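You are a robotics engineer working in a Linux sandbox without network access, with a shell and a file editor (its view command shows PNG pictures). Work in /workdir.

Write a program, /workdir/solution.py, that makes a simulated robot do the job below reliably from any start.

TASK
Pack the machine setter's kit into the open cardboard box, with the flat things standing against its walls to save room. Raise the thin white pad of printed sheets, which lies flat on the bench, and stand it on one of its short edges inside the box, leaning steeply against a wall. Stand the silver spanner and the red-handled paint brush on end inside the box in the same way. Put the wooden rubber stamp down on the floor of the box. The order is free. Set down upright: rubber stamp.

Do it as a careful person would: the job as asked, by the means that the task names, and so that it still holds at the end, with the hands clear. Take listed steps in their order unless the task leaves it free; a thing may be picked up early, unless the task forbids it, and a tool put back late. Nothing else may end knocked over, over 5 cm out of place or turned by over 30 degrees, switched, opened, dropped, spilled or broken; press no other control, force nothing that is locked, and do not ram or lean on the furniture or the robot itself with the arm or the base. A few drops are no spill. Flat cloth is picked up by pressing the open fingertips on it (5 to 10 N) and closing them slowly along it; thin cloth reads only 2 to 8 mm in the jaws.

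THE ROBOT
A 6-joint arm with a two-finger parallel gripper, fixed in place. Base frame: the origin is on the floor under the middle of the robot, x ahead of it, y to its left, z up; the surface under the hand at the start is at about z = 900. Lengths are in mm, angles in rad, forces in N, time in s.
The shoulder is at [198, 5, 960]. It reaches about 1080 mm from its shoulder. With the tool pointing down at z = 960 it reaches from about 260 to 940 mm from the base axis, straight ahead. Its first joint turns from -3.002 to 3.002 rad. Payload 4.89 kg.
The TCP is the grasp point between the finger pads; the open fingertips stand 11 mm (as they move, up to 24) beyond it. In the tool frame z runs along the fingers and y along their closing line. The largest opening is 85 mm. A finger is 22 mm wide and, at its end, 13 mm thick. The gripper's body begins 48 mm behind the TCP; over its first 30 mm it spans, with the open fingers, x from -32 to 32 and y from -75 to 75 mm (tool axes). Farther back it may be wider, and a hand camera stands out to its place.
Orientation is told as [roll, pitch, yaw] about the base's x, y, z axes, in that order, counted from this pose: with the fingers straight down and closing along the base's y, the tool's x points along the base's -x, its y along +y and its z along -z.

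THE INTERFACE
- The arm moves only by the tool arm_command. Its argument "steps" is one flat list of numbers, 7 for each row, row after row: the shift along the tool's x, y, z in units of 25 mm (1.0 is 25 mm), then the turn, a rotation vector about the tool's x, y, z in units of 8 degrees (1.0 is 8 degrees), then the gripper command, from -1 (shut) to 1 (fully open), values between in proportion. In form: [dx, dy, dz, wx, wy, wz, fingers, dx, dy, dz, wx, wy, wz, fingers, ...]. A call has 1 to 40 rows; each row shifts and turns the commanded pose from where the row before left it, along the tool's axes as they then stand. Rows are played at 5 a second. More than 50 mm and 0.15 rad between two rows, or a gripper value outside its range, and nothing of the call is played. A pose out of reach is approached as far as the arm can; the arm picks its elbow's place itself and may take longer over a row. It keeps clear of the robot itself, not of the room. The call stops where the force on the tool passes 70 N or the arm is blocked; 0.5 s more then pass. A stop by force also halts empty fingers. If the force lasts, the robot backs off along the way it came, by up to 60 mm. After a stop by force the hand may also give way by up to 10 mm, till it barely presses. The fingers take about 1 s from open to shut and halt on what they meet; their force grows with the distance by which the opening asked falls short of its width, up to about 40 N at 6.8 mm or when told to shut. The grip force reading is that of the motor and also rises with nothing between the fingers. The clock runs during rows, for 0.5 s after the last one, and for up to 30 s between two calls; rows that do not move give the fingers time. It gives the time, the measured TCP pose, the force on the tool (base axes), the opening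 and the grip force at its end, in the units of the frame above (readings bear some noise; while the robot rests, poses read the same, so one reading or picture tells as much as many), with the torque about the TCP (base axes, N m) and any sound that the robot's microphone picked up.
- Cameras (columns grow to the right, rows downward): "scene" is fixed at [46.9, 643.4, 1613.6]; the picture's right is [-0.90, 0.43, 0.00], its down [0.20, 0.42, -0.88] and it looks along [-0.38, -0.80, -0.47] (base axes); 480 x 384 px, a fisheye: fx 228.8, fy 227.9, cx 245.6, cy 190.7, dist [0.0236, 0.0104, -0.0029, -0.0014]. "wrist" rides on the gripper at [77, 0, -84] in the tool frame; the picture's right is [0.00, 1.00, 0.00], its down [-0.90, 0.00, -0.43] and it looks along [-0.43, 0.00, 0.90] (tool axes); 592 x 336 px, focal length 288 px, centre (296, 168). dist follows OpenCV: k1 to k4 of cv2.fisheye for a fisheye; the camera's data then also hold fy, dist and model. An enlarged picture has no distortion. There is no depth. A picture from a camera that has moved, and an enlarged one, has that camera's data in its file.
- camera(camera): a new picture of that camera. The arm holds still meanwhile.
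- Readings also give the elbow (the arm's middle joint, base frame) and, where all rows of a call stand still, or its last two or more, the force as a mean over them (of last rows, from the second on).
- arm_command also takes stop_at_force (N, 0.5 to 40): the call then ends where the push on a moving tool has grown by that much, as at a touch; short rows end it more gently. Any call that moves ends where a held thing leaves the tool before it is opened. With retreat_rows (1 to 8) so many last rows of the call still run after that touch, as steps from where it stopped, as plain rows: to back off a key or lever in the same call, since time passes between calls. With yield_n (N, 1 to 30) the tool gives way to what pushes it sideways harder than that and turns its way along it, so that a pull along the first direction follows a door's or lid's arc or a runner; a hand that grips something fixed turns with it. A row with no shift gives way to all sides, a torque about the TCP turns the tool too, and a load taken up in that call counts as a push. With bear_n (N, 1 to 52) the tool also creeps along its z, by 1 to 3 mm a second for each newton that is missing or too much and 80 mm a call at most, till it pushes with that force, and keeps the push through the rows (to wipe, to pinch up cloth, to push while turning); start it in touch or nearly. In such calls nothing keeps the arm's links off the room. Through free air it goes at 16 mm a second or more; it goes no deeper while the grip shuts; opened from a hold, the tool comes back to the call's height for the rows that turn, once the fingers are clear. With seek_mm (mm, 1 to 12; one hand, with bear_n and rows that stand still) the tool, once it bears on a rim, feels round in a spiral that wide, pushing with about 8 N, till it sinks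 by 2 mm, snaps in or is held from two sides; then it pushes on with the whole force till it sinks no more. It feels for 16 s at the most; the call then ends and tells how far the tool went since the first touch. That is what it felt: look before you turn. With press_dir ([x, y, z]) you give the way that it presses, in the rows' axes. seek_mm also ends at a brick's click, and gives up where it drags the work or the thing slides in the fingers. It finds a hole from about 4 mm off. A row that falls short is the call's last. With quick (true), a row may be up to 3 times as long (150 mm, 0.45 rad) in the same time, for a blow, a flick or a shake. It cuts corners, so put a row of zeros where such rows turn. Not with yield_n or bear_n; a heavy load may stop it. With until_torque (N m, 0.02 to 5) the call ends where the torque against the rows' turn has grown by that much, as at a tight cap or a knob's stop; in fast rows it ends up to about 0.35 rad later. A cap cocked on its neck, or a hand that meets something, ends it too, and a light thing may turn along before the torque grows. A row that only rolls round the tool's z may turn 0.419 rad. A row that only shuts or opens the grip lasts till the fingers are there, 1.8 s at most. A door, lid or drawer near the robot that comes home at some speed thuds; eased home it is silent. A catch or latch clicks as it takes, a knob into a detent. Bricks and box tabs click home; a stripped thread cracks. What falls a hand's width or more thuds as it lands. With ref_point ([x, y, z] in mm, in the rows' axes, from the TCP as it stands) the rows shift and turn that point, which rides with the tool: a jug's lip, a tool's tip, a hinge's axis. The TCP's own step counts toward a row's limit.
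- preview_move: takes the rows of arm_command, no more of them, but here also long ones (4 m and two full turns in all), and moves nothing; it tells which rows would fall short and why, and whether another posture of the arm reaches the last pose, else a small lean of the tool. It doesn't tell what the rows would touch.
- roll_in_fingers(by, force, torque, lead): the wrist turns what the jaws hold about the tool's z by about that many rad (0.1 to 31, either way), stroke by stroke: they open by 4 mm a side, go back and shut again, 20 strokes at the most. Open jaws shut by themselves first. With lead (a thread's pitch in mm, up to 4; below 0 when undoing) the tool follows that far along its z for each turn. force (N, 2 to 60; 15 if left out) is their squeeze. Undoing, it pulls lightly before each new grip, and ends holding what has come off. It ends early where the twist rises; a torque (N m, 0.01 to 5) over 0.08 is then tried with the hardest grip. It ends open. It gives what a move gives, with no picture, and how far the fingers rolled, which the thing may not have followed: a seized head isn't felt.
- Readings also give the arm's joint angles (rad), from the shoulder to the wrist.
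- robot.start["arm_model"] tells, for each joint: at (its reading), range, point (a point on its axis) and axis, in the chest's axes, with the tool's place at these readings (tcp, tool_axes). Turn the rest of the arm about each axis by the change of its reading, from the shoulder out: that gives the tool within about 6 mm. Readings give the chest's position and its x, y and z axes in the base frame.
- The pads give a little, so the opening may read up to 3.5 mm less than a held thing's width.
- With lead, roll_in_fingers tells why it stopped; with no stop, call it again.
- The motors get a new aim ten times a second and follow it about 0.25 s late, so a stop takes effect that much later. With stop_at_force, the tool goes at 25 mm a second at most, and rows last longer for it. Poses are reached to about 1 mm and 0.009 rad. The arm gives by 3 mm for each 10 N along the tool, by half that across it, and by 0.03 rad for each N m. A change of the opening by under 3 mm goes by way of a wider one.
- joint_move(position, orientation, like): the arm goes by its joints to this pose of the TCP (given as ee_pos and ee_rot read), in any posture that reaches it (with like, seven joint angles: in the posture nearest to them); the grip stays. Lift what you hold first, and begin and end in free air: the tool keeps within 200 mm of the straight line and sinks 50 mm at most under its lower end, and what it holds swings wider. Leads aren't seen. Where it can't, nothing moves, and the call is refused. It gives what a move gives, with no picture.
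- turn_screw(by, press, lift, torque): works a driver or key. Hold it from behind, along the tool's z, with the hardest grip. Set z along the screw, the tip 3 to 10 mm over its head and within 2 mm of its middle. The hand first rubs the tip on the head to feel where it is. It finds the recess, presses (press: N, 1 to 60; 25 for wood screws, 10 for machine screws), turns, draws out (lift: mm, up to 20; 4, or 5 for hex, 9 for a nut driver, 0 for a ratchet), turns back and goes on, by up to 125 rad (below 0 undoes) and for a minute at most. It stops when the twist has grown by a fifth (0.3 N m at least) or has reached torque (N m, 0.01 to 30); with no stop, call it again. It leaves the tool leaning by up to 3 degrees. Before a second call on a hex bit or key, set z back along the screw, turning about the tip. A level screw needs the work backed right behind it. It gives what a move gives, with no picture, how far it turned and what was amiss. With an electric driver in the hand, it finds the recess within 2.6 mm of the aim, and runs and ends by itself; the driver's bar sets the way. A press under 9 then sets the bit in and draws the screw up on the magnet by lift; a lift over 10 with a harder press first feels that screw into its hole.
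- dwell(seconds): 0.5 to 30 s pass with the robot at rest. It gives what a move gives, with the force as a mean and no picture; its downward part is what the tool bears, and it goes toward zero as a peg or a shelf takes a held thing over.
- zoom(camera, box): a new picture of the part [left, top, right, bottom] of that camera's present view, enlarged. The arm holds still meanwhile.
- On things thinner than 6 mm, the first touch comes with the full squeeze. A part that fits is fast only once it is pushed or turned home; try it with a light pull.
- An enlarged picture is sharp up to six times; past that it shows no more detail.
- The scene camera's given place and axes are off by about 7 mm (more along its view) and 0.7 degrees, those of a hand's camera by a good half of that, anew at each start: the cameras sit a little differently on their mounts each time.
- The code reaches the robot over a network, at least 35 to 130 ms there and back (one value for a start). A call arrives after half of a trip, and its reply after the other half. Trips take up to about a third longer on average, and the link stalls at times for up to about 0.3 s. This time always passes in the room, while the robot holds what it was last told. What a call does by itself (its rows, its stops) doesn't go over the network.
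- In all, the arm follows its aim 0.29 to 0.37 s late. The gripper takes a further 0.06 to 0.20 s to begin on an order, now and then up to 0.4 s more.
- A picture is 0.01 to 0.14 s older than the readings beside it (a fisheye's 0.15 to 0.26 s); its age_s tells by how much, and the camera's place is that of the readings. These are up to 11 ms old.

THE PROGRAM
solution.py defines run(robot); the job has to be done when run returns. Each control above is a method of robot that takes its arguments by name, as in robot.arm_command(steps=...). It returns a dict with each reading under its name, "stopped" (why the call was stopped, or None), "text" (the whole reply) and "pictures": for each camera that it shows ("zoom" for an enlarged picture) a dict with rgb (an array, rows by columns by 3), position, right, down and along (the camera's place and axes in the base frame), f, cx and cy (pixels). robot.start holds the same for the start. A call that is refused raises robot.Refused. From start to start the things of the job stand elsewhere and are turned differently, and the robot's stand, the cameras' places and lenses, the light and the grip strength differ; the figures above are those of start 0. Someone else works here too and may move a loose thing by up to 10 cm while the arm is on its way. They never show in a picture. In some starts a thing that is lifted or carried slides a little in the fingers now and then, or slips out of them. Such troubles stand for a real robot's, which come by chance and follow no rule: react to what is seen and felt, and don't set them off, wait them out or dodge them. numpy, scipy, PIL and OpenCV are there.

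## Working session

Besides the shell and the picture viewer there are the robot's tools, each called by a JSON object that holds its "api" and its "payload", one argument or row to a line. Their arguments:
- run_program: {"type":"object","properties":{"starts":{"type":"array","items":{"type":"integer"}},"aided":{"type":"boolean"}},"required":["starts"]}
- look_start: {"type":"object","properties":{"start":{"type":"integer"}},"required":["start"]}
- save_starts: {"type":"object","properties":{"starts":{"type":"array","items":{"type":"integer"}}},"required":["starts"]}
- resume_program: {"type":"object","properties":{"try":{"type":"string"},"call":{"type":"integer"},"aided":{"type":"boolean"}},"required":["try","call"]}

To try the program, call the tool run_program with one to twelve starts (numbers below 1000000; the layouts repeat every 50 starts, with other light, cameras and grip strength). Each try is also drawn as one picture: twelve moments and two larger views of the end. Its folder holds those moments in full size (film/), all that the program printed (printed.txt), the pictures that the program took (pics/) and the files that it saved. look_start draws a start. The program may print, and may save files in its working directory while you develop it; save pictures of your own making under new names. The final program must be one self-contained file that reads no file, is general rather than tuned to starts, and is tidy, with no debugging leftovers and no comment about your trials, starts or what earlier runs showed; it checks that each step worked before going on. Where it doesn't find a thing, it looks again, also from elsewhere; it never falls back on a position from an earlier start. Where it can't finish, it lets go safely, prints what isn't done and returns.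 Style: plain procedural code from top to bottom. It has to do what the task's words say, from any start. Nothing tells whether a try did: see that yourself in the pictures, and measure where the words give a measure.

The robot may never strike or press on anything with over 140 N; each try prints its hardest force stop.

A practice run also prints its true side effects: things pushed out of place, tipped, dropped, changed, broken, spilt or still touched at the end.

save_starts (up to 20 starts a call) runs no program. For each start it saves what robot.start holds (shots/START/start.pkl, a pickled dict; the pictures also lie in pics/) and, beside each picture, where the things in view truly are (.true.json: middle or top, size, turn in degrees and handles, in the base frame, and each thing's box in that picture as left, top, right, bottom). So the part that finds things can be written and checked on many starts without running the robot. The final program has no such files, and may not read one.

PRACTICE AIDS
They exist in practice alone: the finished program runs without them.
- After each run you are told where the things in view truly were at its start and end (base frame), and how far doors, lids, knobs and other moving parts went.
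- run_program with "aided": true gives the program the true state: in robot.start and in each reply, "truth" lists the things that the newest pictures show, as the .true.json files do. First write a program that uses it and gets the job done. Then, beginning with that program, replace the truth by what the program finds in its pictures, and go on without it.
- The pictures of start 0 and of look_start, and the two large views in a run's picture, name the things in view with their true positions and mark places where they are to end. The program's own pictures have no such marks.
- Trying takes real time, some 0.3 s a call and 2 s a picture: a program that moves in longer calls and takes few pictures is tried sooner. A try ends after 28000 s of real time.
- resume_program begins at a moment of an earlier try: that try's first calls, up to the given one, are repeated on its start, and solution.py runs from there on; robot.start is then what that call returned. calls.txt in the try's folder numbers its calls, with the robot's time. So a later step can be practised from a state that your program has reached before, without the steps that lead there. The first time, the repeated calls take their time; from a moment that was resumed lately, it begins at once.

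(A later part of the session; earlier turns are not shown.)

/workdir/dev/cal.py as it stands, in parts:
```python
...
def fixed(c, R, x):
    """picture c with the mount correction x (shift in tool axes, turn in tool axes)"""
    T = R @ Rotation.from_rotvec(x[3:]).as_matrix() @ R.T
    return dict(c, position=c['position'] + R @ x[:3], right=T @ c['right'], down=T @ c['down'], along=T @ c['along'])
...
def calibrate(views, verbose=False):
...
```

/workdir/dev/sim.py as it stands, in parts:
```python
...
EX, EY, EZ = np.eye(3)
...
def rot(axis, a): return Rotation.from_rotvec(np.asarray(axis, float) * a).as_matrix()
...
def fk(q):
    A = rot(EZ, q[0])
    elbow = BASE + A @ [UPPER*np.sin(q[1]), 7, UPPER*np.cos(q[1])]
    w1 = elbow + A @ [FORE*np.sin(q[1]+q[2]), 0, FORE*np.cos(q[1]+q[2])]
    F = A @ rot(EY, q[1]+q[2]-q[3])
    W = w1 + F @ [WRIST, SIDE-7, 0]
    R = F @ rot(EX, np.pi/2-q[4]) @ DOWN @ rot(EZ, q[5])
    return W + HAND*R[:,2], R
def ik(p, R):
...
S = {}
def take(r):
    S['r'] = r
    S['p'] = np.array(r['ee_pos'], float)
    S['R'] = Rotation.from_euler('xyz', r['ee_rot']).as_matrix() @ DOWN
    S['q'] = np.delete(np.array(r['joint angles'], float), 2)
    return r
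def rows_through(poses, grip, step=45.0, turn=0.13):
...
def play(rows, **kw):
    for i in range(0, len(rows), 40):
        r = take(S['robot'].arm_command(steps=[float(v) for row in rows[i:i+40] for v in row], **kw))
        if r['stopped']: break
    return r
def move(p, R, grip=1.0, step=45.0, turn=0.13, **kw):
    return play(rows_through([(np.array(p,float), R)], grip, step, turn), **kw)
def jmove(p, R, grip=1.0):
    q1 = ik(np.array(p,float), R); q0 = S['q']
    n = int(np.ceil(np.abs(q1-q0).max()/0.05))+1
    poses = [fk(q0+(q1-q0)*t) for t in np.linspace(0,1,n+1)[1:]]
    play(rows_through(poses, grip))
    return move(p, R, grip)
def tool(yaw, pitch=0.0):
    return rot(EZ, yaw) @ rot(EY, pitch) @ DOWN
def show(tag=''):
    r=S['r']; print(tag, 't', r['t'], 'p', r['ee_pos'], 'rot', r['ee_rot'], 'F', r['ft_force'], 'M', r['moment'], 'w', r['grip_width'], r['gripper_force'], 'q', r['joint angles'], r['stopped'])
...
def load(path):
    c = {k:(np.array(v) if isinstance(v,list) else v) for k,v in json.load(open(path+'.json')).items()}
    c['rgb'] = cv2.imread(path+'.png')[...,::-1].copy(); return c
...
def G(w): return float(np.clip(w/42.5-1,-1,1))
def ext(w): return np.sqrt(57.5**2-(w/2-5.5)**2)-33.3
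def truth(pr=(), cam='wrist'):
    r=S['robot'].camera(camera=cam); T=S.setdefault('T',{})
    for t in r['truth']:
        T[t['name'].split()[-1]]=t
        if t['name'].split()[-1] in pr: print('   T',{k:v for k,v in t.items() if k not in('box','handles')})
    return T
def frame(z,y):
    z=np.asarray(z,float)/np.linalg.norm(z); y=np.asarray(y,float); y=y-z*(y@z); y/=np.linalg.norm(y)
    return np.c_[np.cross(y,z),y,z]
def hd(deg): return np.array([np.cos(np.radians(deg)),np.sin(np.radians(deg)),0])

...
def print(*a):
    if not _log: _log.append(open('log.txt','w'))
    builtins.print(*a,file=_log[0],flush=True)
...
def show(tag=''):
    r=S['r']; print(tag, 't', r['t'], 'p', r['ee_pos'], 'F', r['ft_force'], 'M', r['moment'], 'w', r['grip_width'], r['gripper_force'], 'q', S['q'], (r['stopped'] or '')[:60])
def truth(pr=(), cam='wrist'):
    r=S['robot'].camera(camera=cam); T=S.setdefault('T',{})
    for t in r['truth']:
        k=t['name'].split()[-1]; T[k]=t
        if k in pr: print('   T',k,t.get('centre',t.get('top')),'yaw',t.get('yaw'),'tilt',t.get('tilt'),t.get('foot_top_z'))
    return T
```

```bash
cd /workdir; cat $(ls -d runs/* | tail -1)/log.txt
```

```text
   T carton [618.0, -22.0, 906.0] yaw 160.0 tilt None None
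spanner ik [ 1.1   0.81  1.07  1.63  2.23 -1.17]
touch t 17.5 p [406.8, 644.3, 924.5] F [-0.7, 0.2, 0.1] M [0.03, -0.02, 0.0] w 38.1 0.1 q [ 1.1   0.81  1.06  1.62  2.23 -1.17] stopped in row 11: the force on the tool changed by as much 
 corner z 900.1215142928671
up t 18.4 p [406.1, 644.4, 926.0] F [-0.3, -0.4, -0.6] M [-0.02, 0.01, 0.01] w 38.1 0.0 q [ 1.1   0.81  1.06  1.62  2.23 -1.17] 
shut t 21.2 p [406.1, 644.3, 926.1] F [-0.9, 0.5, 0.1] M [-0.02, -0.01, 0.02] w 12.8 37.4 q [ 1.1   0.81  1.07  1.63  2.23 -1.18] 
   T spanner [449.0, 602.0, 904.0] yaw -45.0 tilt 1 [898.0, 909.0]
lift t 22.6 p [406.1, 644.1, 957.4] F [0.1, -0.1, 0.0] M [0.07, 0.08, 0.02] w 12.8 38.0 q [ 1.1   0.79  1.01  1.54  2.23 -1.16] 
   T spanner [448.0, 601.0, 935.0] yaw -46.0 tilt 1 [930.0, 940.0]
   T spanner [449.0, 602.0, 1179.0] yaw -45.0 tilt 1 [1173.0, 1184.0]
ik [-0.43  0.12  1.78  1.85  0.94 -1.66] [-0.48  0.08  1.25  1.25  0.95 -1.74]
over t 33.1 p [629.7, 12.2, 1269.6] F [-0.7, 0.3, -1.1] M [-0.03, 0.0, -0.01] w 12.8 38.3 q [-0.48  0.08  1.26  1.25  0.95 -1.73] 
   T spanner [634.0, 21.0, 1206.0] yaw -107.0 tilt 80 [1119.0, 1292.0]
   T spanner [643.0, 49.0, 999.0] yaw -106.0 tilt 80 [912.0, 1085.0]
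floor t 39.7 p [638.3, 39.7, 1056.3] F [0.4, 0.5, 0.3] M [-0.01, 0.01, -0.03] w 12.8 38.0 q [-0.43  0.11  1.78  1.85  0.95 -1.67] stopped in row 10: the force on the tool changed by as much 
 dz [-1.77 -0.19  1.11]
   T box [617.0, -19.0, 1000.0] yaw 160.0 tilt 0 [900.0, 1100.0]
   T spanner [643.0, 49.0, 992.0] yaw -106.0 tilt 79 [905.0, 1078.0]
open t 43.4 p [638.2, 39.7, 1056.3] F [-0.2, -0.6, -0.5] M [0.02, -0.02, 0.03] w 28.6 0.0 q [-0.43  0.11  1.78  1.85  0.95 -1.67] 
   T spanner [644.0, 51.0, 991.0] yaw -107.0 tilt 78 [905.0, 1077.0]
   T spanner [644.0, 51.0, 991.0] yaw -107.0 tilt 78 [905.0, 1077.0]
   T box [617.0, -19.0, 1000.0] yaw 160.0 tilt 0 [900.0, 1100.0]
   T spanner [644.0, 51.0, 991.0] yaw -107.0 tilt 78 [905.0, 1077.0]
brush ik [0.41 0.52 1.8  2.8  1.03 2.35]
touch t 71.9 p [583.1, 505.4, 918.8] F [0.3, 0.1, 0.3] M [-0.02, -0.06, 0.03] w 73.5 0.4 q [0.41 0.52 1.81 2.8  1.03 2.35] stopped in row 12: the force on the tool changed by as much 
 corner z 900.1419402836802
up t 72.8 p [583.0, 505.4, 924.0] F [-0.9, 0.1, -0.5] M [0.03, -0.03, -0.02] w 73.5 0.1 q [0.41 0.52 1.8  2.78 1.03 2.35] 
shut t 75.6 p [583.1, 505.4, 924.3] F [-0.1, 0.1, 0.6] M [0.01, 0.0, -0.01] w 51.3 36.1 q [0.41 0.51 1.8  2.78 1.03 2.35] 
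   T brush [592.0, 542.0, 908.0] yaw -104.0 tilt 0 [900.0, 917.0]
lift t 77.0 p [582.2, 505.6, 953.6] F [0.8, 0.1, -1.0] M [-0.01, -0.01, 0.0] w 51.3 36.8 q [0.41 0.47 1.78 2.72 1.03 2.36] 
   T brush [591.0, 542.0, 938.0] yaw -105.0 tilt 0 [929.0, 946.0]
   T brush [592.0, 541.0, 1208.0] yaw -104.0 tilt 0 [1199.0, 1218.0]
ik [-0.14  0.23  1.62  1.69  2.18  1.83] [-0.09  0.27  1.    1.08  2.17  1.89]
over t 85.8 p [607.0, -50.9, 1270.0] F [0.8, 0.5, -1.8] M [0.0, -0.02, -0.02] w 50.7 37.0 q [-0.09  0.27  1.01  1.09  2.18  1.89] 
   T brush [604.0, -58.0, 1229.0] yaw -110.0 tilt 78 [1120.0, 1339.0]
   T brush [594.0, -85.0, 1021.0] yaw -111.0 tilt 78 [912.0, 1130.0]
floor t 92.1 p [596.5, -77.4, 1056.0] F [0.5, 0.2, 0.0] M [0.09, -0.05, -0.01] w 50.7 37.0 q [-0.13  0.23  1.61  1.68  2.18  1.84] stopped in row 8: the force on the tool changed by as much a
 dz [0.33 1.68 1.55]
   T box [595.0, -77.0, 1000.0] yaw 160.0 tilt 0 [900.0, 1100.0]
   T brush [594.0, -85.0, 1015.0] yaw -109.0 tilt 78 [905.0, 1124.0]
open t 95.4 p [596.4, -77.5, 1056.0] F [0.7, -0.2, -1.4] M [0.01, -0.03, 0.0] w 63.6 0.1 q [-0.13  0.23  1.61  1.68  2.18  1.84] 
   T brush [580.0, -118.0, 1003.0] yaw -111.0 tilt 59 [904.0, 1102.0]
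   T brush [580.0, -118.0, 1003.0] yaw -111.0 tilt 59 [904.0, 1102.0]
   T box [595.0, -77.0, 1000.0] yaw 160.0 tilt 0 [900.0, 1100.0]
   T brush [580.0, -118.0, 1003.0] yaw -111.0 tilt 59 [904.0, 1102.0]
   T spanner [663.0, -26.0, 910.0] yaw 170.0 tilt 1 [904.0, 915.0]
   T brush [580.0, -118.0, 1003.0] yaw -111.0 tilt 59 [904.0, 1102.0]
```

```bash
cd /workdir/dev; cat > x5.py <<'E'
def run(robot):
    S['robot']=robot; take(robot.start); truth(cam='scene')
    jmove([520,-20,1330],tool(0,0.2),-1); T=truth(['carton'])
    edge=382; psi=15
    t=T['sheets']; a=hd(t['yaw']); c=np.array(t['centre'],float); c[2]=906
    h=hd(psi); goal=np.array([edge,380,906])+h*26
    op=62; R=frame(-EZ,np.cross(EZ,a)); p=c+a*8+EZ*ext(op)
    jmove(p+[0,0,300],R,G(op)); move(p+[0,0,8],R,G(op)); move(p-[0,0,8],R,G(op),step=1.5,stop_at_force=3); show('touch')
    play([[0,0,0,0,0,0,G(op)]]*5,bear_n=8); show('bear')
    p1=goal+h*8; p1[2]=S['p'][2]; R1=frame(-EZ,np.cross(EZ,h))
    move(p1,R1,G(op),step=10,turn=0.05,bear_n=8); show('dragged'); print(goal); truth(['sheets'])
    move(S['p']+[0,0,20],R1,G(op),step=5); truth(['sheets'])
    move(S['p']+[0,0,200],R1,G(op)); truth(['sheets'])
    t=T['sheets']; h=hd(t['yaw']); c=np.array(t['centre'],float); c[2]=900
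    E=c-h*74; Fr=c+h*74; dl=np.radians(28); ov=28; gap=44
    z=h*np.cos(dl)-EZ*np.sin(dl); up=h*np.sin(dl)+EZ*np.cos(dl)
    R=frame(z,up); print('cam side',R[:,0])
    p=E+z*(ov-ext(gap))+up*(gap/2-5)
    print(ik(p,R),ik(p-z*50+[0,0,150],R))
    jmove(p-z*50+[0,0,150],R,G(gap)); show('pre'); move(p-z*50,R,G(gap)); truth(['sheets']); move(p,R,G(gap),step=8); show('in'); truth(['sheets']); truth(cam='scene')
    poses=[]
    for k in np.linspace(0,1,8)[1:]:
        b=k*(dl-np.radians(5.5)); E2=Fr-h*148*np.cos(b)+EZ*148*np.sin(b)
        poses.append((E2+z*(ov-ext(gap))+up*(gap/2-5*(1-k)),R))
    play(rows_through(poses,G(gap),step=6)); show('raised'); truth(['sheets'])
    play([[0,0,0,0,0,0,G(g)] for g in np.linspace(gap,0,12)]+[[0,0,0,0,0,0,-1]]*3); show('shut'); truth(['sheets'])
    t=T['sheets']; print('in hand',S['R'].T@(t['centre']-S['p']))
    move(S['p']+[0,0,30]+h*30,R,-1,step=10); truth(['sheets'])
    R=frame(-EZ,h); move(c+h*80+[0,0,200],R,-1,step=20,turn=0.08); truth(['sheets']); show('hang')
    move(S['p']+[0,0,200],R,-1); truth(['sheets']); print('in hand',S['R'].T@(T['sheets']['centre']-S['p']))
    box=T['carton']; wall=2; n=hd(box['yaw']+90*wall); W=np.array(box['top'])+n*box['size'][wall%2]/2
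    def Rb(b): return frame(-EZ*np.cos(b)+n*np.sin(b),n)
    b=np.radians(20); R=Rb(b); L=148-ov+24; F=W-n*38
    p=F-R[:,2]*L+[0,0,1]
    jmove(p+[0,0,215],R,-1); show('over'); truth(['sheets']); move(p+[0,0,10],R,-1,step=25); truth(['sheets'])
    move(p-[0,0,12],R,-1,step=1,stop_at_force=2); show('floor'); print(S['p']-p); truth(['sheets','box'])
    gap=16
    play([[0,0,0,0,0,0,G(g)] for g in (3,6,9,12,14,16,16,16)]); show('open'); truth(['sheets'])
    poses=[]
    for k in np.linspace(0,1,10)[1:]:
        R=Rb(np.radians(20+10*k)); lean=np.radians(20-27*k); r=120+10*k
        tip=F-n*3+(EZ*np.cos(lean)-n*np.sin(lean))*r
        poses.append((tip-R@[0,-gap/2,ext(gap)],R))
    play(rows_through(poses,G(gap),step=5)); show('pushed'); truth(['sheets','box'])
    move(S['p']+[0,0,30],R,G(gap),step=4); truth(['sheets','box'])
    move(S['p']+[0,0,150],R,G(gap)); truth(['sheets','box'])
    jmove([560,-20,1300],tool(0,0.1),-1); truth(['sheets','box'])
E
cat sim.py x5.py > ../solution.py
```

```text
(no output)
```

{"api": "run_program", "payload": {
  "starts": [1],
  "aided": true
}}

```text
start 1: the program ran to its end; ended at 85 s after 50 calls; force stops 0; side effects: none; picture: runs/011_start1/film.png
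truly, at the start (base frame, mm): pad of moulding recipe sheets middle [509.0, 265.0, 903.0], turned -11.0 degrees; open cardboard box middle [617.0, -19.0, 1000.0], turned 160.0 degrees; spanner middle [449.0, 602.0, 904.0], turned -45.0 degrees; paint brush middle [593.0, 541.0, 908.0], turned -104.0 degrees; rubber stamp middle [543.0, -596.0, 939.0], turned -71.0 degrees
truly, at the end (base frame, mm): pad of moulding recipe sheets middle [726.0, -61.0, 979.0], turned 161.0 degrees; open cardboard box middle [621.0, -20.0, 1000.0], turned 160.0 degrees; spanner middle [449.0, 602.0, 904.0], turned -45.0 degrees; paint brush middle [593.0, 541.0, 908.0], turned -104.0 degrees; rubber stamp middle [543.0, -596.0, 939.0], turned -71.0 degrees; carton top [622.0, -23.0, 906.0], turned 160.0 degrees; cup lid middle [667.0, -255.0, 1004.0], turned -85.0 degrees; plastic cup middle [667.0, -255.0, 953.0], turned -85.0 degrees; plastic cup middle [692.0, 220.0, 953.0], turned -105.0 degrees
truly, parts that move: green test key slides from 0 (shut) to 3 (open) mm: -0 at the start, -0 to -0 on the way, -0 at the end; tester ram slides from 0 (shut) to 58 (open) mm: 0 at the start, 0 to 0 on the way, 0 at the end; black mode switch turns from 0 (shut) to 60 (open) degrees: 0 at the start, 0 to 0 on the way, 0 at the end; top drawer slides from 0 (shut) to 360 (open) mm: 0 at the start, 0 to 0 on the way, 0 at the end; blue air valve turns from 0 (shut) to 90 (open) degrees: 0 at the start, 0 to 0 on the way, 0 at the end; blue find part key slides from 0 (shut) to 3 (open) mm: -0 at the start, -0 to -0 on the way, -0 at the end; black forward key slides from 0 (shut) to 3 (open) mm: -0 at the start, -0 to -0 on the way, -0 at the end; white back key slides from 0 (shut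) to 3 (open) mm: -0 at the start, -0 to -0 on the way, -0 at the end
```

```bash
cd /workdir; cat $(ls -d runs/* | tail -1)/log.txt
```

```text
   T carton [618.0, -22.0, 906.0] yaw 160.0 tilt None None
touch t 14.8 p [516.9, 262.9, 924.3] F [0.6, -0.1, 0.3] M [-0.02, 0.0, -0.02] w 62.1 0.6 q [0.27 0.19 1.95 2.14 1.57 0.46] stopped in row 8: the force on the tool changed by as much a
bear t 16.5 p [516.9, 263.1, 924.2] F [-2.6, 0.7, 7.1] M [-0.02, 0.07, 0.0] w 62.4 1.3 q [0.27 0.19 1.95 2.14 1.57 0.46] 
dragged t 20.7 p [416.7, 388.7, 924.1] F [2.4, -2.0, 7.8] M [-0.04, 0.07, -0.05] w 62.7 2.9 q [0.57 0.19 1.95 2.14 1.57 0.32] 
[407.11 386.73 906.  ]
   T sheets [409.0, 387.0, 903.0] yaw 15.0 tilt 0 [900.0, 906.0]
   T sheets [408.0, 387.0, 903.0] yaw 15.0 tilt 0 [900.0, 906.0]
   T sheets [408.0, 387.0, 903.0] yaw 15.0 tilt 0 [900.0, 906.0]
cam side [-0.26  0.97  0.  ]
[0.89 0.5  2.54 4.03 2.12 1.9 ] [ 0.99 -0.18  2.47  3.25  2.2   1.97]
pre t 32.9 p [306.4, 359.9, 1086.3] F [0.0, 0.4, -0.8] M [0.0, 0.02, -0.01] w 44.1 0.1 q [ 0.99 -0.18  2.47  3.25  2.2   1.97] 
   T sheets [408.0, 387.0, 903.0] yaw 15.0 tilt 0 [900.0, 906.0]
in t 36.7 p [349.7, 371.1, 909.8] F [-0.4, 1.1, -0.6] M [0.01, -0.01, 0.0] w 44.1 0.0 q [0.89 0.51 2.54 4.04 2.12 1.9 ] 
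   T sheets [408.0, 387.0, 903.0] yaw 15.0 tilt 0 [900.0, 906.0]
raised t 40.4 p [364.3, 374.1, 973.7] F [0.7, 0.5, -1.3] M [0.0, 0.05, 0.01] w 44.1 0.2 q [0.86 0.27 2.51 3.79 2.09 1.88] 
   T sheets [419.0, 390.0, 930.0] yaw 15.0 tilt 22 [900.0, 961.0]
shut t 44.9 p [364.3, 374.2, 973.2] F [1.1, -0.1, 0.7] M [-0.03, 0.02, -0.01] w 6.0 36.2 q [0.86 0.27 2.51 3.79 2.09 1.88] 
   T sheets [427.0, 392.0, 939.0] yaw 15.0 tilt 28 [901.0, 976.0]
in hand [ 0.79  0.26 73.6 ]
   T sheets [455.0, 399.0, 968.0] yaw 15.0 tilt 28 [930.0, 1006.0]
   T sheets [484.0, 408.0, 1027.0] yaw -7.0 tilt 90 [953.0, 1102.0]
hang t 50.3 p [483.6, 407.9, 1101.0] F [-0.4, -1.0, -0.6] M [0.01, -0.01, 0.0] w 6.0 36.6 q [0.54 0.19 1.47 1.67 1.57 1.84] 
   T sheets [486.0, 410.0, 1229.0] yaw -134.0 tilt 90 [1155.0, 1303.0]
in hand [-0.07  0.15 73.2 ]
over t 57.5 p [658.4, -36.7, 1256.8] F [0.4, 0.7, -0.9] M [0.02, 0.01, 0.02] w 6.0 36.6 q [-0.28  0.05  1.35  1.76  1.59  1.64] 
   T sheets [683.0, -45.0, 1188.0] yaw -20.0 tilt 70 [1117.0, 1259.0]
   T sheets [685.0, -47.0, 982.0] yaw -20.0 tilt 70 [911.0, 1053.0]
floor t 62.7 p [658.1, -36.7, 1045.8] F [-0.3, 0.4, 0.4] M [0.01, 0.0, 0.0] w 6.0 35.6 q [-0.28  0.1   1.84  2.3   1.59  1.64] stopped in row 8: the force on the tool changed by as much a
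[-0.54  0.09  3.48]
   T sheets [682.0, -45.0, 977.0] yaw -20.0 tilt 70 [906.0, 1047.0]
   T box [617.0, -19.0, 1000.0] yaw 160.0 tilt 0 [900.0, 1100.0]
open t 66.2 p [658.0, -36.6, 1045.7] F [-0.2, 0.0, 0.0] M [0.0, -0.02, 0.03] w 15.4 0.2 q [-0.28  0.1   1.84  2.3   1.59  1.64] 
   T sheets [680.0, -44.0, 976.0] yaw -20.0 tilt 68 [906.0, 1045.0]
pushed t 70.8 p [712.8, -55.5, 1059.6] F [-0.3, 0.5, -0.3] M [-0.05, -0.03, 0.0] w 15.4 0.0 q [-0.28  0.18  1.8   2.51  1.61  1.63] 
   T sheets [716.0, -57.0, 980.0] yaw 160.0 tilt 95 [906.0, 1054.0]
   T box [621.0, -20.0, 1000.0] yaw 160.0 tilt 0 [900.0, 1100.0]
   T sheets [726.0, -61.0, 979.0] yaw 161.0 tilt 103 [906.0, 1051.0]
   T box [621.0, -20.0, 1000.0] yaw 160.0 tilt 0 [900.0, 1100.0]
   T sheets [726.0, -61.0, 979.0] yaw 161.0 tilt 103 [906.0, 1051.0]
   T box [621.0, -20.0, 1000.0] yaw 160.0 tilt 0 [900.0, 1100.0]
   T sheets [726.0, -61.0, 979.0] yaw 161.0 tilt 103 [906.0, 1051.0]
   T box [621.0, -20.0, 1000.0] yaw 160.0 tilt 0 [900.0, 1100.0]
```

```bash
cd /workdir/dev; cat > x6.py <<'E'
def rays(c, uv):
    uv=np.asarray(uv,float)
    return c['along']+((uv[...,0]-c['cx'])/c['f'])[...,None]*c['right']+((uv[...,1]-c['cy'])/c['f'])[...,None]*c['down']
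def on_plane(c, uv, z):
    d=rays(c,uv); return c['position']+d*((z-c['position'][2])/d[...,2])[...,None]
def find_edge(c):
    im=cv2.GaussianBlur(c['rgb'].astype(np.float32),(0,0),1)
    blue=(im[...,2]-im[...,0])/(im[...,2]+im[...,0]+10)>0.22
    light=(im.min(2)>70)&~blue
    v,u=np.nonzero(blue[:-4]&~blue[1:-3]&light[4:])
    P=on_plane(c,np.c_[u+.5,v+1],900)[:,:2]
    best=(0,)
    for a in np.radians(np.arange(-70,70,0.5)):
        d=P@[np.cos(a),np.sin(a)]
        h,e=np.histogram(d,np.arange(150,700,2)); h=np.convolve(h,[1,1,1],'same')
        if h.max()>best[0]: best=(h.max(),a,e[h.argmax()]+1)
    return best
def run(robot):
    S['robot']=robot; take(robot.start); out=[]
    aim=[S['p'],S['R']]
    def snap(tag):
        r=robot.camera(camera='wrist'); c=r['pictures']['wrist']; c.update(p=S['p'],R=S['R'],tag=tag,truth=r.get('truth'),q=S['q']); out.append(c); return c
    c=robot.start['pictures']['wrist']; c.update(p=S['p'],R=S['R'],tag='start',truth=robot.start.get('truth')); out.append(c)
    def view(C,yaw,tilt,tag):
        R=tool(yaw,np.radians(25.5-tilt)); C=np.array(C,float)
        while True:
            q=ik(C-R@[77,0,-85],R)
            if q is not None and q[2]>0.5: break
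            C[2]-=10
        q0=S['q']; n=int(np.ceil(np.abs(q-q0).max()/0.09))+1
        poses=[fk(q0+(q-q0)*t) for t in np.linspace(0,1,n+1)[1:]]
        S['p'],S['R']=aim
        play(rows_through(poses,-1)+[[0,0,0,0,0,0,-1]]); aim[:]=poses[-1]
        print(tag,C,'dev',S['p']-aim[0],1000*Rotation.from_matrix(S['R']@aim[1].T).as_rotvec())
        return snap(tag)
    c=view([560,0,1380],0,-8,'edge')
    n,a,d=find_edge(c); D=d-60*np.cos(a); print('edge',n,np.degrees(a),d)
    for i,u in enumerate(np.arange(-480,620,90)):
        back=i%2
        C=rot(EZ,a)@[D+(150 if back else 60),u,0]; C*=min(1,(640 if back else 570)/np.linalg.norm(C))
        az=np.arctan2(C[1],C[0])
        view(C+[60,0,1380],a+0.7*(az-a),(24 if back else 12)+abs(az-a)*6,f'u{u}')
    pickle.dump((a,d,out),open('sv.pkl','wb'))
E
cat sim.py x6.py > ../solution.py
```

```text
(no output)
```

{"api": "run_program", "payload": {
  "starts": [9,27,20,23,43,12],
  "aided": true
}}

```text
start 9: the program ran to its end; ended at 32 s after 28 calls; force stops 0; side effects: none; picture: runs/012_start9/film.png
truly, at the start (base frame, mm): pad of moulding recipe sheets middle [285.0, 594.0, 903.0], turned 84.0 degrees; open cardboard box middle [548.0, 421.0, 1000.0], turned 59.0 degrees; spanner middle [90.0, 912.0, 904.0], turned -136.0 degrees; paint brush middle [-19.0, 792.0, 908.0], turned -42.0 degrees; rubber stamp middle [1006.0, 288.0, 939.0], turned 139.0 degrees
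truly, at the end (base frame, mm): pad of moulding recipe sheets middle [285.0, 594.0, 903.0], turned 84.0 degrees; open cardboard box middle [548.0, 421.0, 1000.0], turned 59.0 degrees; paint brush middle [-19.0, 792.0, 908.0], turned -42.0 degrees; rubber stamp middle [1006.0, 288.0, 939.0], turned 139.0 degrees
truly, parts that move: feed handwheel turns from 0 (shut) to 360 (open) degrees: -0 at the start, -0 to -0 on the way, -0 at the end; red belt off key slides from 0 (shut) to 3 (open) mm: -0 at the start, -0 to -0 on the way, -0 at the end; tester ram slides from 0 (shut) to 58 (open) mm: 0 at the start, 0 to 0 on the way, 0 at the end; white back key slides from 0 (shut) to 3 (open) mm: -0 at the start, -0 to -0 on the way, -0 at the end; black forward key slides from 0 (shut) to 3 (open) mm: -0 at the start, -0 to -0 on the way, -0 at the end; green test key slides from 0 (shut) to 3 (open) mm: -0 at the start, -0 to -0 on the way, -0 at the end; kitchen scale tare button slides from 0 (shut) to 2 (open) mm: -0 at the start, -0 to -0 on the way, -0 at the end

start 27: the program ran to its end; ended at 34 s after 28 calls; force stops 0; side effects: none; picture: runs/012_start27/film.png
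truly, at the start (base frame, mm): pad of moulding recipe sheets middle [510.0, -76.0, 903.0], turned 32.0 degrees; open cardboard box middle [393.0, -376.0, 1000.0], turned -48.0 degrees; spanner middle [993.0, 286.0, 904.0], turned 172.0 degrees; paint brush middle [788.0, 103.0, 908.0], turned 67.0 degrees; rubber stamp middle [276.0, -680.0, 939.0], turned 99.0 degrees; carton top [394.0, -373.0, 906.0], turned -48.0 degrees
truly, at the end (base frame, mm): pad of moulding recipe sheets middle [510.0, -76.0, 903.0], turned 32.0 degrees; open cardboard box middle [393.0, -376.0, 1000.0], turned -48.0 degrees; spanner middle [993.0, 286.0, 904.0], turned 172.0 degrees; paint brush middle [788.0, 103.0, 908.0], turned 67.0 degrees; rubber stamp middle [276.0, -680.0, 939.0], turned 99.0 degrees; carton top [394.0, -373.0, 906.0], turned -48.0 degrees
truly, parts that move: tester ram slides from 0 (shut) to 58 (open) mm: 0 at the start, 0 to 0 on the way, 0 at the end; feed handwheel turns from 0 (shut) to 360 (open) degrees: -0 at the start, -0 to -0 on the way, -0 at the end; red belt off key slides from 0 (shut) to 3 (open) mm: -0 at the start, -0 to -0 on the way, -0 at the end; green belt on key slides from 0 (shut) to 3 (open) mm: -0 at the start, -0 to -0 on the way, -0 at the end; black forward key slides from 0 (shut) to 3 (open) mm: -0 at the start, -0 to -0 on the way, -0 at the end; white back key slides from 0 (shut) to 3 (open) mm: -0 at the start, -0 to -0 on the way, -0 at the end; green test key slides from 0 (shut) to 3 (open) mm: -0 at the start, -0 to -0 on the way, -0 at the end; blue air valve turns from 0 (shut) to 90 (open) degrees: 0 at the start, 0 to 0 on the way, 0 at the end

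start 20: the program ran to its end; ended at 34 s after 28 calls; force stops 0; side effects: none; picture: runs/012_start20/film.png
truly, at the start (base frame, mm): pad of moulding recipe sheets middle [602.0, -134.0, 903.0], turned -171.0 degrees; open cardboard box middle [408.0, -382.0, 1000.0], turned -39.0 degrees; spanner middle [1017.0, 166.0, 904.0], turned 86.0 degrees; paint brush middle [861.0, -62.0, 908.0], turned -163.0 degrees; rubber stamp middle [287.0, -617.0, 939.0], turned 46.0 degrees; carton top [408.0, -378.0, 906.0], turned -39.0 degrees
truly, at the end (base frame, mm): pad of moulding recipe sheets middle [602.0, -134.0, 903.0], turned -171.0 degrees; open cardboard box middle [408.0, -382.0, 1000.0], turned -39.0 degrees; spanner middle [1017.0, 166.0, 904.0], turned 86.0 degrees; paint brush middle [861.0, -62.0, 908.0], turned -163.0 degrees; rubber stamp middle [287.0, -617.0, 939.0], turned 46.0 degrees; carton top [408.0, -378.0, 906.0], turned -39.0 degrees
truly, parts that move: feed handwheel turns from 0 (shut) to 360 (open) degrees: -0 at the start, -0 to -0 on the way, -0 at the end; yellow reset key slides from 0 (shut) to 3 (open) mm: -0 at the start, -0 to -0 on the way, -0 at the end; blue find part key slides from 0 (shut) to 3 (open) mm: -0 at the start, -0 to -0 on the way, -0 at the end; tester ram slides from 0 (shut) to 58 (open) mm: 0 at the start, 0 to 0 on the way, 0 at the end; green test key slides from 0 (shut) to 3 (open) mm: -0 at the start, -0 to -0 on the way, -0 at the end; white back key slides from 0 (shut) to 3 (open) mm: -0 at the start, -0 to -0 on the way, -0 at the end; blue air valve turns from 0 (shut) to 90 (open) degrees: 0 at the start, 0 to 0 on the way, 0 at the end; kitchen scale tare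 button slides from 0 (shut) to 2 (open) mm: -0 at the start, -0 to -0 on the way, -0 at the end

start 23: the program ran to its end; ended at 32 s after 28 calls; force stops 0; side effects: none; picture: runs/012_start23/film.png
truly, at the start (base frame, mm): pad of moulding recipe sheets middle [426.0, 265.0, 903.0], turned 98.0 degrees; open cardboard box middle [508.0, -14.0, 1000.0], turned -21.0 degrees; spanner middle [400.0, 902.0, 904.0], turned 112.0 degrees; paint brush middle [560.0, 394.0, 908.0], turned 83.0 degrees; rubber stamp middle [420.0, -569.0, 939.0], turned -138.0 degrees; carton top [507.0, -11.0, 906.0], turned -21.0 degrees
truly, at the end (base frame, mm): pad of moulding recipe sheets middle [426.0, 265.0, 903.0], turned 98.0 degrees; open cardboard box middle [508.0, -14.0, 1000.0], turned -21.0 degrees; spanner middle [400.0, 902.0, 904.0], turned 112.0 degrees; paint brush middle [560.0, 394.0, 908.0], turned 83.0 degrees
truly, parts that move: yellow reset key slides from 0 (shut) to 3 (open) mm: -0 at the start, -0 to -0 on the way, -0 at the end; blue find part key slides from 0 (shut) to 3 (open) mm: -0 at the start, -0 to -0 on the way, -0 at the end; black forward key slides from 0 (shut) to 3 (open) mm: -0 at the start, -0 to -0 on the way, -0 at the end; green belt on key slides from 0 (shut) to 3 (open) mm: -0 at the start, -0 to -0 on the way, -0 at the end; white back key slides from 0 (shut) to 3 (open) mm: -0 at the start, -0 to -0 on the way, -0 at the end; red belt off key slides from 0 (shut) to 3 (open) mm: -0 at the start, -0 to -0 on the way, -0 at the end; red main switch turns from -90 (shut) to 0 (open) degrees: 0 at the start, 0 to 0 on the way, 0 at the end; feed handwheel turns from 0 (shut) to 360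 (open) degrees: -0 at the start, -0 to -0 on the way, -0 at the end

start 43: the program ran to its end; ended at 35 s after 28 calls; force stops 0; side effects: none; picture: runs/012_start43/film.png
truly, at the start (base frame, mm): pad of moulding recipe sheets middle [521.0, -361.0, 903.0], turned 155.0 degrees; open cardboard box middle [402.0, -607.0, 1000.0], turned 135.0 degrees; spanner middle [715.0, -2.0, 904.0], turned -101.0 degrees; paint brush middle [791.0, -213.0, 908.0], turned 45.0 degrees; rubber stamp middle [112.0, -731.0, 939.0], turned -173.0 degrees
truly, at the end (base frame, mm): pad of moulding recipe sheets middle [521.0, -361.0, 903.0], turned 155.0 degrees; open cardboard box middle [402.0, -607.0, 1000.0], turned 135.0 degrees; spanner middle [715.0, -2.0, 904.0], turned -101.0 degrees; paint brush middle [791.0, -213.0, 908.0], turned 45.0 degrees
truly, parts that move: feed handwheel turns from 0 (shut) to 360 (open) degrees: -0 at the start, -0 to -0 on the way, -0 at the end; red belt off key slides from 0 (shut) to 3 (open) mm: -0 at the start, -0 to -0 on the way, -0 at the end; white back key slides from 0 (shut) to 3 (open) mm: -0 at the start, -0 to -0 on the way, -0 at the end; tester ram slides from 0 (shut) to 58 (open) mm: 0 at the start, 0 to 0 on the way, 0 at the end; green test key slides from 0 (shut) to 3 (open) mm: -0 at the start, -0 to -0 on the way, -0 at the end; blue air valve turns from 0 (shut) to 90 (open) degrees: 0 at the start, 0 to 0 on the way, 0 at the end; kitchen scale tare button slides from 0 (shut) to 2 (open) mm: -0 at the start, -0 to -0 on the way, -0 at the end

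start 12: the program ran to its end; ended at 33 s after 28 calls; force stops 0; side effects: none; picture: runs/012_start12/film.png
truly, at the start (base frame, mm): pad of moulding recipe sheets middle [467.0, 181.0, 903.0], turned 132.0 degrees; open cardboard box middle [549.0, -129.0, 1000.0], turned -10.0 degrees; spanner middle [455.0, 765.0, 904.0], turned -63.0 degrees; paint brush middle [589.0, 398.0, 908.0], turned -160.0 degrees; rubber stamp middle [386.0, -607.0, 939.0], turned -54.0 degrees; carton top [547.0, -126.0, 906.0], turned -10.0 degrees
truly, at the end (base frame, mm): pad of moulding recipe sheets middle [467.0, 181.0, 903.0], turned 132.0 degrees; open cardboard box middle [549.0, -129.0, 1000.0], turned -10.0 degrees; spanner middle [455.0, 765.0, 904.0], turned -63.0 degrees; paint brush middle [589.0, 398.0, 908.0], turned -160.0 degrees; kitchen scale tare button middle [644.0, 625.0, 919.0], slid to -0.0 (shut 0.0, open 2.0)
truly, parts that move: black forward key slides from 0 (shut) to 3 (open) mm: -0 at the start, -0 to -0 on the way, -0 at the end; white back key slides from 0 (shut) to 3 (open) mm: -0 at the start, -0 to -0 on the way, -0 at the end; blue find part key slides from 0 (shut) to 3 (open) mm: -0 at the start, -0 to -0 on the way, -0 at the end; black mode switch turns from 0 (shut) to 60 (open) degrees: 0 at the start, 0 to 0 on the way, 0 at the end; red main switch turns from -90 (shut) to 0 (open) degrees: 0 at the start, 0 to 0 on the way, 0 at the end; feed handwheel turns from 0 (shut) to 360 (open) degrees: -0 at the start, -0 to -0 on the way, -0 at the end; red belt off key slides from 0 (shut) to 3 (open) mm: -0 at the start, -0 to -0 on the way, -0 at the end; green belt on key slides from 0 (shut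) to 3 (open) mm: -0 at the start, -0 to -0 on the way, -0 at the end
```

```bash
cd /workdir; cat runs/012_start9/log.txt; tail -4 runs/012_start23/log.txt
```

```text
edge [ 560.    0. 1380.] dev [ 1.61  0.3  -0.22] [-1.67  0.31  1.1 ]
edge 172 45.0 419
u-480 [ 629.36  -26.98 1360.  ] dev [ 1.95  0.49 -0.25] [-1.65 -1.78  0.82]
u-390 [ 693.01   94.32 1320.  ] dev [ 1.58  0.23 -1.89] [2.63 1.54 0.96]
u-300 [ 580.84   96.57 1380.  ] dev [ 0.22 -0.68 -0.44] [-1.99 -0.3  -0.61]
u-210 [ 580.84  223.85 1380.  ] dev [ 0.74  0.64 -0.95] [ 0.22 -0.38 -2.77]
u-120 [ 453.56  223.85 1380.  ] dev [-0.47  2.81 -1.66] [ 0.86 -1.26  0.37]
u-30 [ 453.56  351.13 1380.  ] dev [-0.26  1.81  0.24] [-2.   -0.78 -0.52]
u60 [ 326.28  351.13 1380.  ] dev [ 0.19 -0.88 -0.07] [ 0.08 -5.12  2.87]
u150 [ 326.28  478.41 1380.  ] dev [ 0.77 -0.55  0.08] [-0.74 -3.11 -0.67]
u240 [ 199.    478.41 1380.  ] dev [ 0.79  2.02 -1.51] [ 1.88 -3.04  3.11]
u330 [ 199.    605.69 1340.  ] dev [-0.07 -0.61  0.86] [-2.26  0.94  0.73]
u420 [  71.03  569.89 1360.  ] dev [ 0.26 -1.17 -0.21] [-1.55  0.39  5.37]
u510 [  70.23  639.92 1320.  ] dev [-0.84 -0.46  0.09] [ 1.07 -2.33  0.9 ]
u600 [ -28.77  563.05 1360.  ] dev [ 0.23  1.5  -0.18] [-0.99  0.12  2.36]
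u330 [ 483.  330. 1380.] dev [ 1.31 -0.15 -0.6 ] [-2.33  4.65  0.24]
u420 [ 393.  420. 1380.] dev [-0.31 -0.37 -2.  ] [-1.41 -1.43 -4.02]
u510 [ 468.58  492.61 1330.  ] dev [ 0.3  -0.46 -2.45] [-1.62  2.29 -0.86]
u600 [ 336.6   498.39 1370.  ] dev [-0.14  1.15 -0.92] [ 1.48 -1.61 -3.89]
```

```bash
cd /workdir/dev; cat > st.py <<'E'
from cal import *
from scipy.spatial import cKDTree
from scipy import ndimage
np.set_printoptions(precision=2, suppress=True, linewidth=200)
def seen_mask():
    m=np.full((336,592),255,np.uint8)
    cv2.fillPoly(m,[np.array([[272,192],[320,192],[345,225],[352,258],[425,278],[430,300],[592,290],[592,336],[0,336],[0,290],[162,300],[167,278],[240,258],[247,225]])],0)
    return m
def KR(c): 
    return np.array([[c['f'],0,c['cx']-.5],[0,c['f'],c['cy']-.5],[0,0,1]])@np.array([c['right'],c['down'],c['along']])
def plane_H(c,z):
    return KR(c)@np.c_[EX,EY,[0,0,z]-c['position']]
def fine(c):
    g=np.log(c['rgb'].astype(np.float32).mean(2)+25)
    return cv2.GaussianBlur(g,(0,0),0.9)-cv2.GaussianBlur(g,(0,0),2.5)
def surface_points(views):
    M=seen_mask(); F=[fine(c) for c in views]
    zs=np.r_[np.arange(880,1120,6.),np.arange(1120,1270,5.)]
    out=[]
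    bx=lambda a: cv2.blur(a,(7,7))
    for i,c in enumerate(views):
        near=np.argsort([np.linalg.norm(o['position']-c['position']) for o in views])[1:5]
        A=F[i]; AA=bx(A*A); sc=np.zeros((len(zs),336,592),np.float32)
        for k,z in enumerate(zs):
            Hi=np.linalg.inv(plane_H(c,z)); N=[]
            for j in near:
                H=plane_H(views[j],z)@Hi
                B=cv2.warpPerspective(F[j]*(M>0),H,(592,336),flags=cv2.INTER_LINEAR|cv2.WARP_INVERSE_MAP)
                N.append(2*bx(A*B)/(AA+bx(B*B)+2e-5))
            a,b,d,e=N
            h1,l1,h2,l2=np.maximum(a,b),np.minimum(a,b),np.maximum(d,e),np.minimum(d,e)
            sc[k]=(np.maximum(h1,h2)+np.maximum(np.minimum(h1,h2),np.maximum(l1,l2)))/2
        k=sc.argmax(0); best=sc.max(0)
        far=np.abs(np.arange(len(zs))[:,None,None]-k)>3
        second=np.where(far,sc,0).max(0)
        ok=(best>0.75)&(best-second>0.12)&(M>0)&(A*A>0.7*AA)&(k>0)
        v,u=np.nonzero(ok)
        out.append(on_plane(c,np.c_[u,v]+.5,zs[k[ok]]))
    return out
if __name__=='__main__':
    ims=[]
    import sys
    for s in (9,27,20,23,43,12):
        a,d,views=pickle.load(open(f'../runs/012_start{s}/sv.pkl','rb'))
        t=time.time(); x=calibrate(views,True); t1=time.time()
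        views=[fixed(c,c['R'],x) for c in views]; A=rot(EZ,a)
        pickle.dump((a,d,views),open(f'sv{s}.pkl','wb'))
        Ps=surface_points(views[2:]); print(t1-t,time.time()-t1,sum(map(len,Ps)))
        pickle.dump(Ps,open(f'pts{s}.pkl','wb'))
E
python3 st.py
cat > st2.py <<'E'
from st import *
ims=[]
for s in (9,27,20,23,43,12):
    a,d,views=pickle.load(open(f'sv{s}.pkl','rb')); Ps=pickle.load(open(f'pts{s}.pkl','rb')); A=rot(EZ,a)
    trees=[cKDTree(P) for P in Ps]; P=np.vstack(Ps)
    votes=sum((t.query(P,distance_upper_bound=6)[0]<7).astype(int) for t in trees)
    P=P[votes>=2]@A
    H=np.zeros((200,450)); i=((P[:,0]-d+40)/4).astype(int); j=((P[:,1]+800)/4).astype(int); ok=(i>=0)&(i<200)&(j>=0)&(j<450)
    np.maximum.at(H,(i[ok],j[ok]),P[ok,2]-870)
    im=cv2.applyColorMap(np.uint8(np.clip(H/330*255,0,255)),cv2.COLORMAP_TURBO); im[H==0]=0
    ims.append(cv2.resize(im,None,fx=1.7,fy=1.7,interpolation=cv2.INTER_NEAREST))
cv2.imwrite('v.png',np.vstack([np.hstack(ims[i:i+2]) for i in (0,2,4)]))
E
python3 st2.py
```

```text
n 1845 inl 1411 med 0.22 x [-0.31  1.77  4.69  0.01 -0.07  1.78] sd [0.32 0.36 0.35 0.17 0.31 0.12]
3.744001865386963 53.91049027442932 87239
n 1761 inl 1335 med 0.17 x [-0.14 -0.7  -3.44 -0.31 -2.17  7.02] sd [0.35 0.26 0.28 0.13 0.26 0.16]
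4.210201263427734 48.792826890945435 104144
n 1150 inl 855 med 0.22 x [-0.43  0.4  -5.79 -0.29 -1.2  -2.04] sd [0.39 0.37 0.38 0.18 0.38 0.17]
1.9753878116607666 41.026365995407104 92219
n 2263 inl 1622 med 0.23 x [ 6.58 -1.73 -7.37 -2.2  -1.32  1.22] sd [0.33 0.28 0.25 0.12 0.27 0.16]
3.599790573120117 36.86129570007324 110639
n 2966 inl 2391 med 0.18 x [-1.95 -1.79  1.    1.46  2.22 -1.21] sd [0.24 0.24 0.17 0.13 0.22 0.1 ]
2.506237030029297 52.79923868179321 104954
n 2951 inl 2386 med 0.16 x [ 2.58  1.4   5.01  1.24 -3.34 -5.14] sd [0.24 0.21 0.18 0.1  0.19 0.13]
3.582005262374878 60.01832890510559 104803
```

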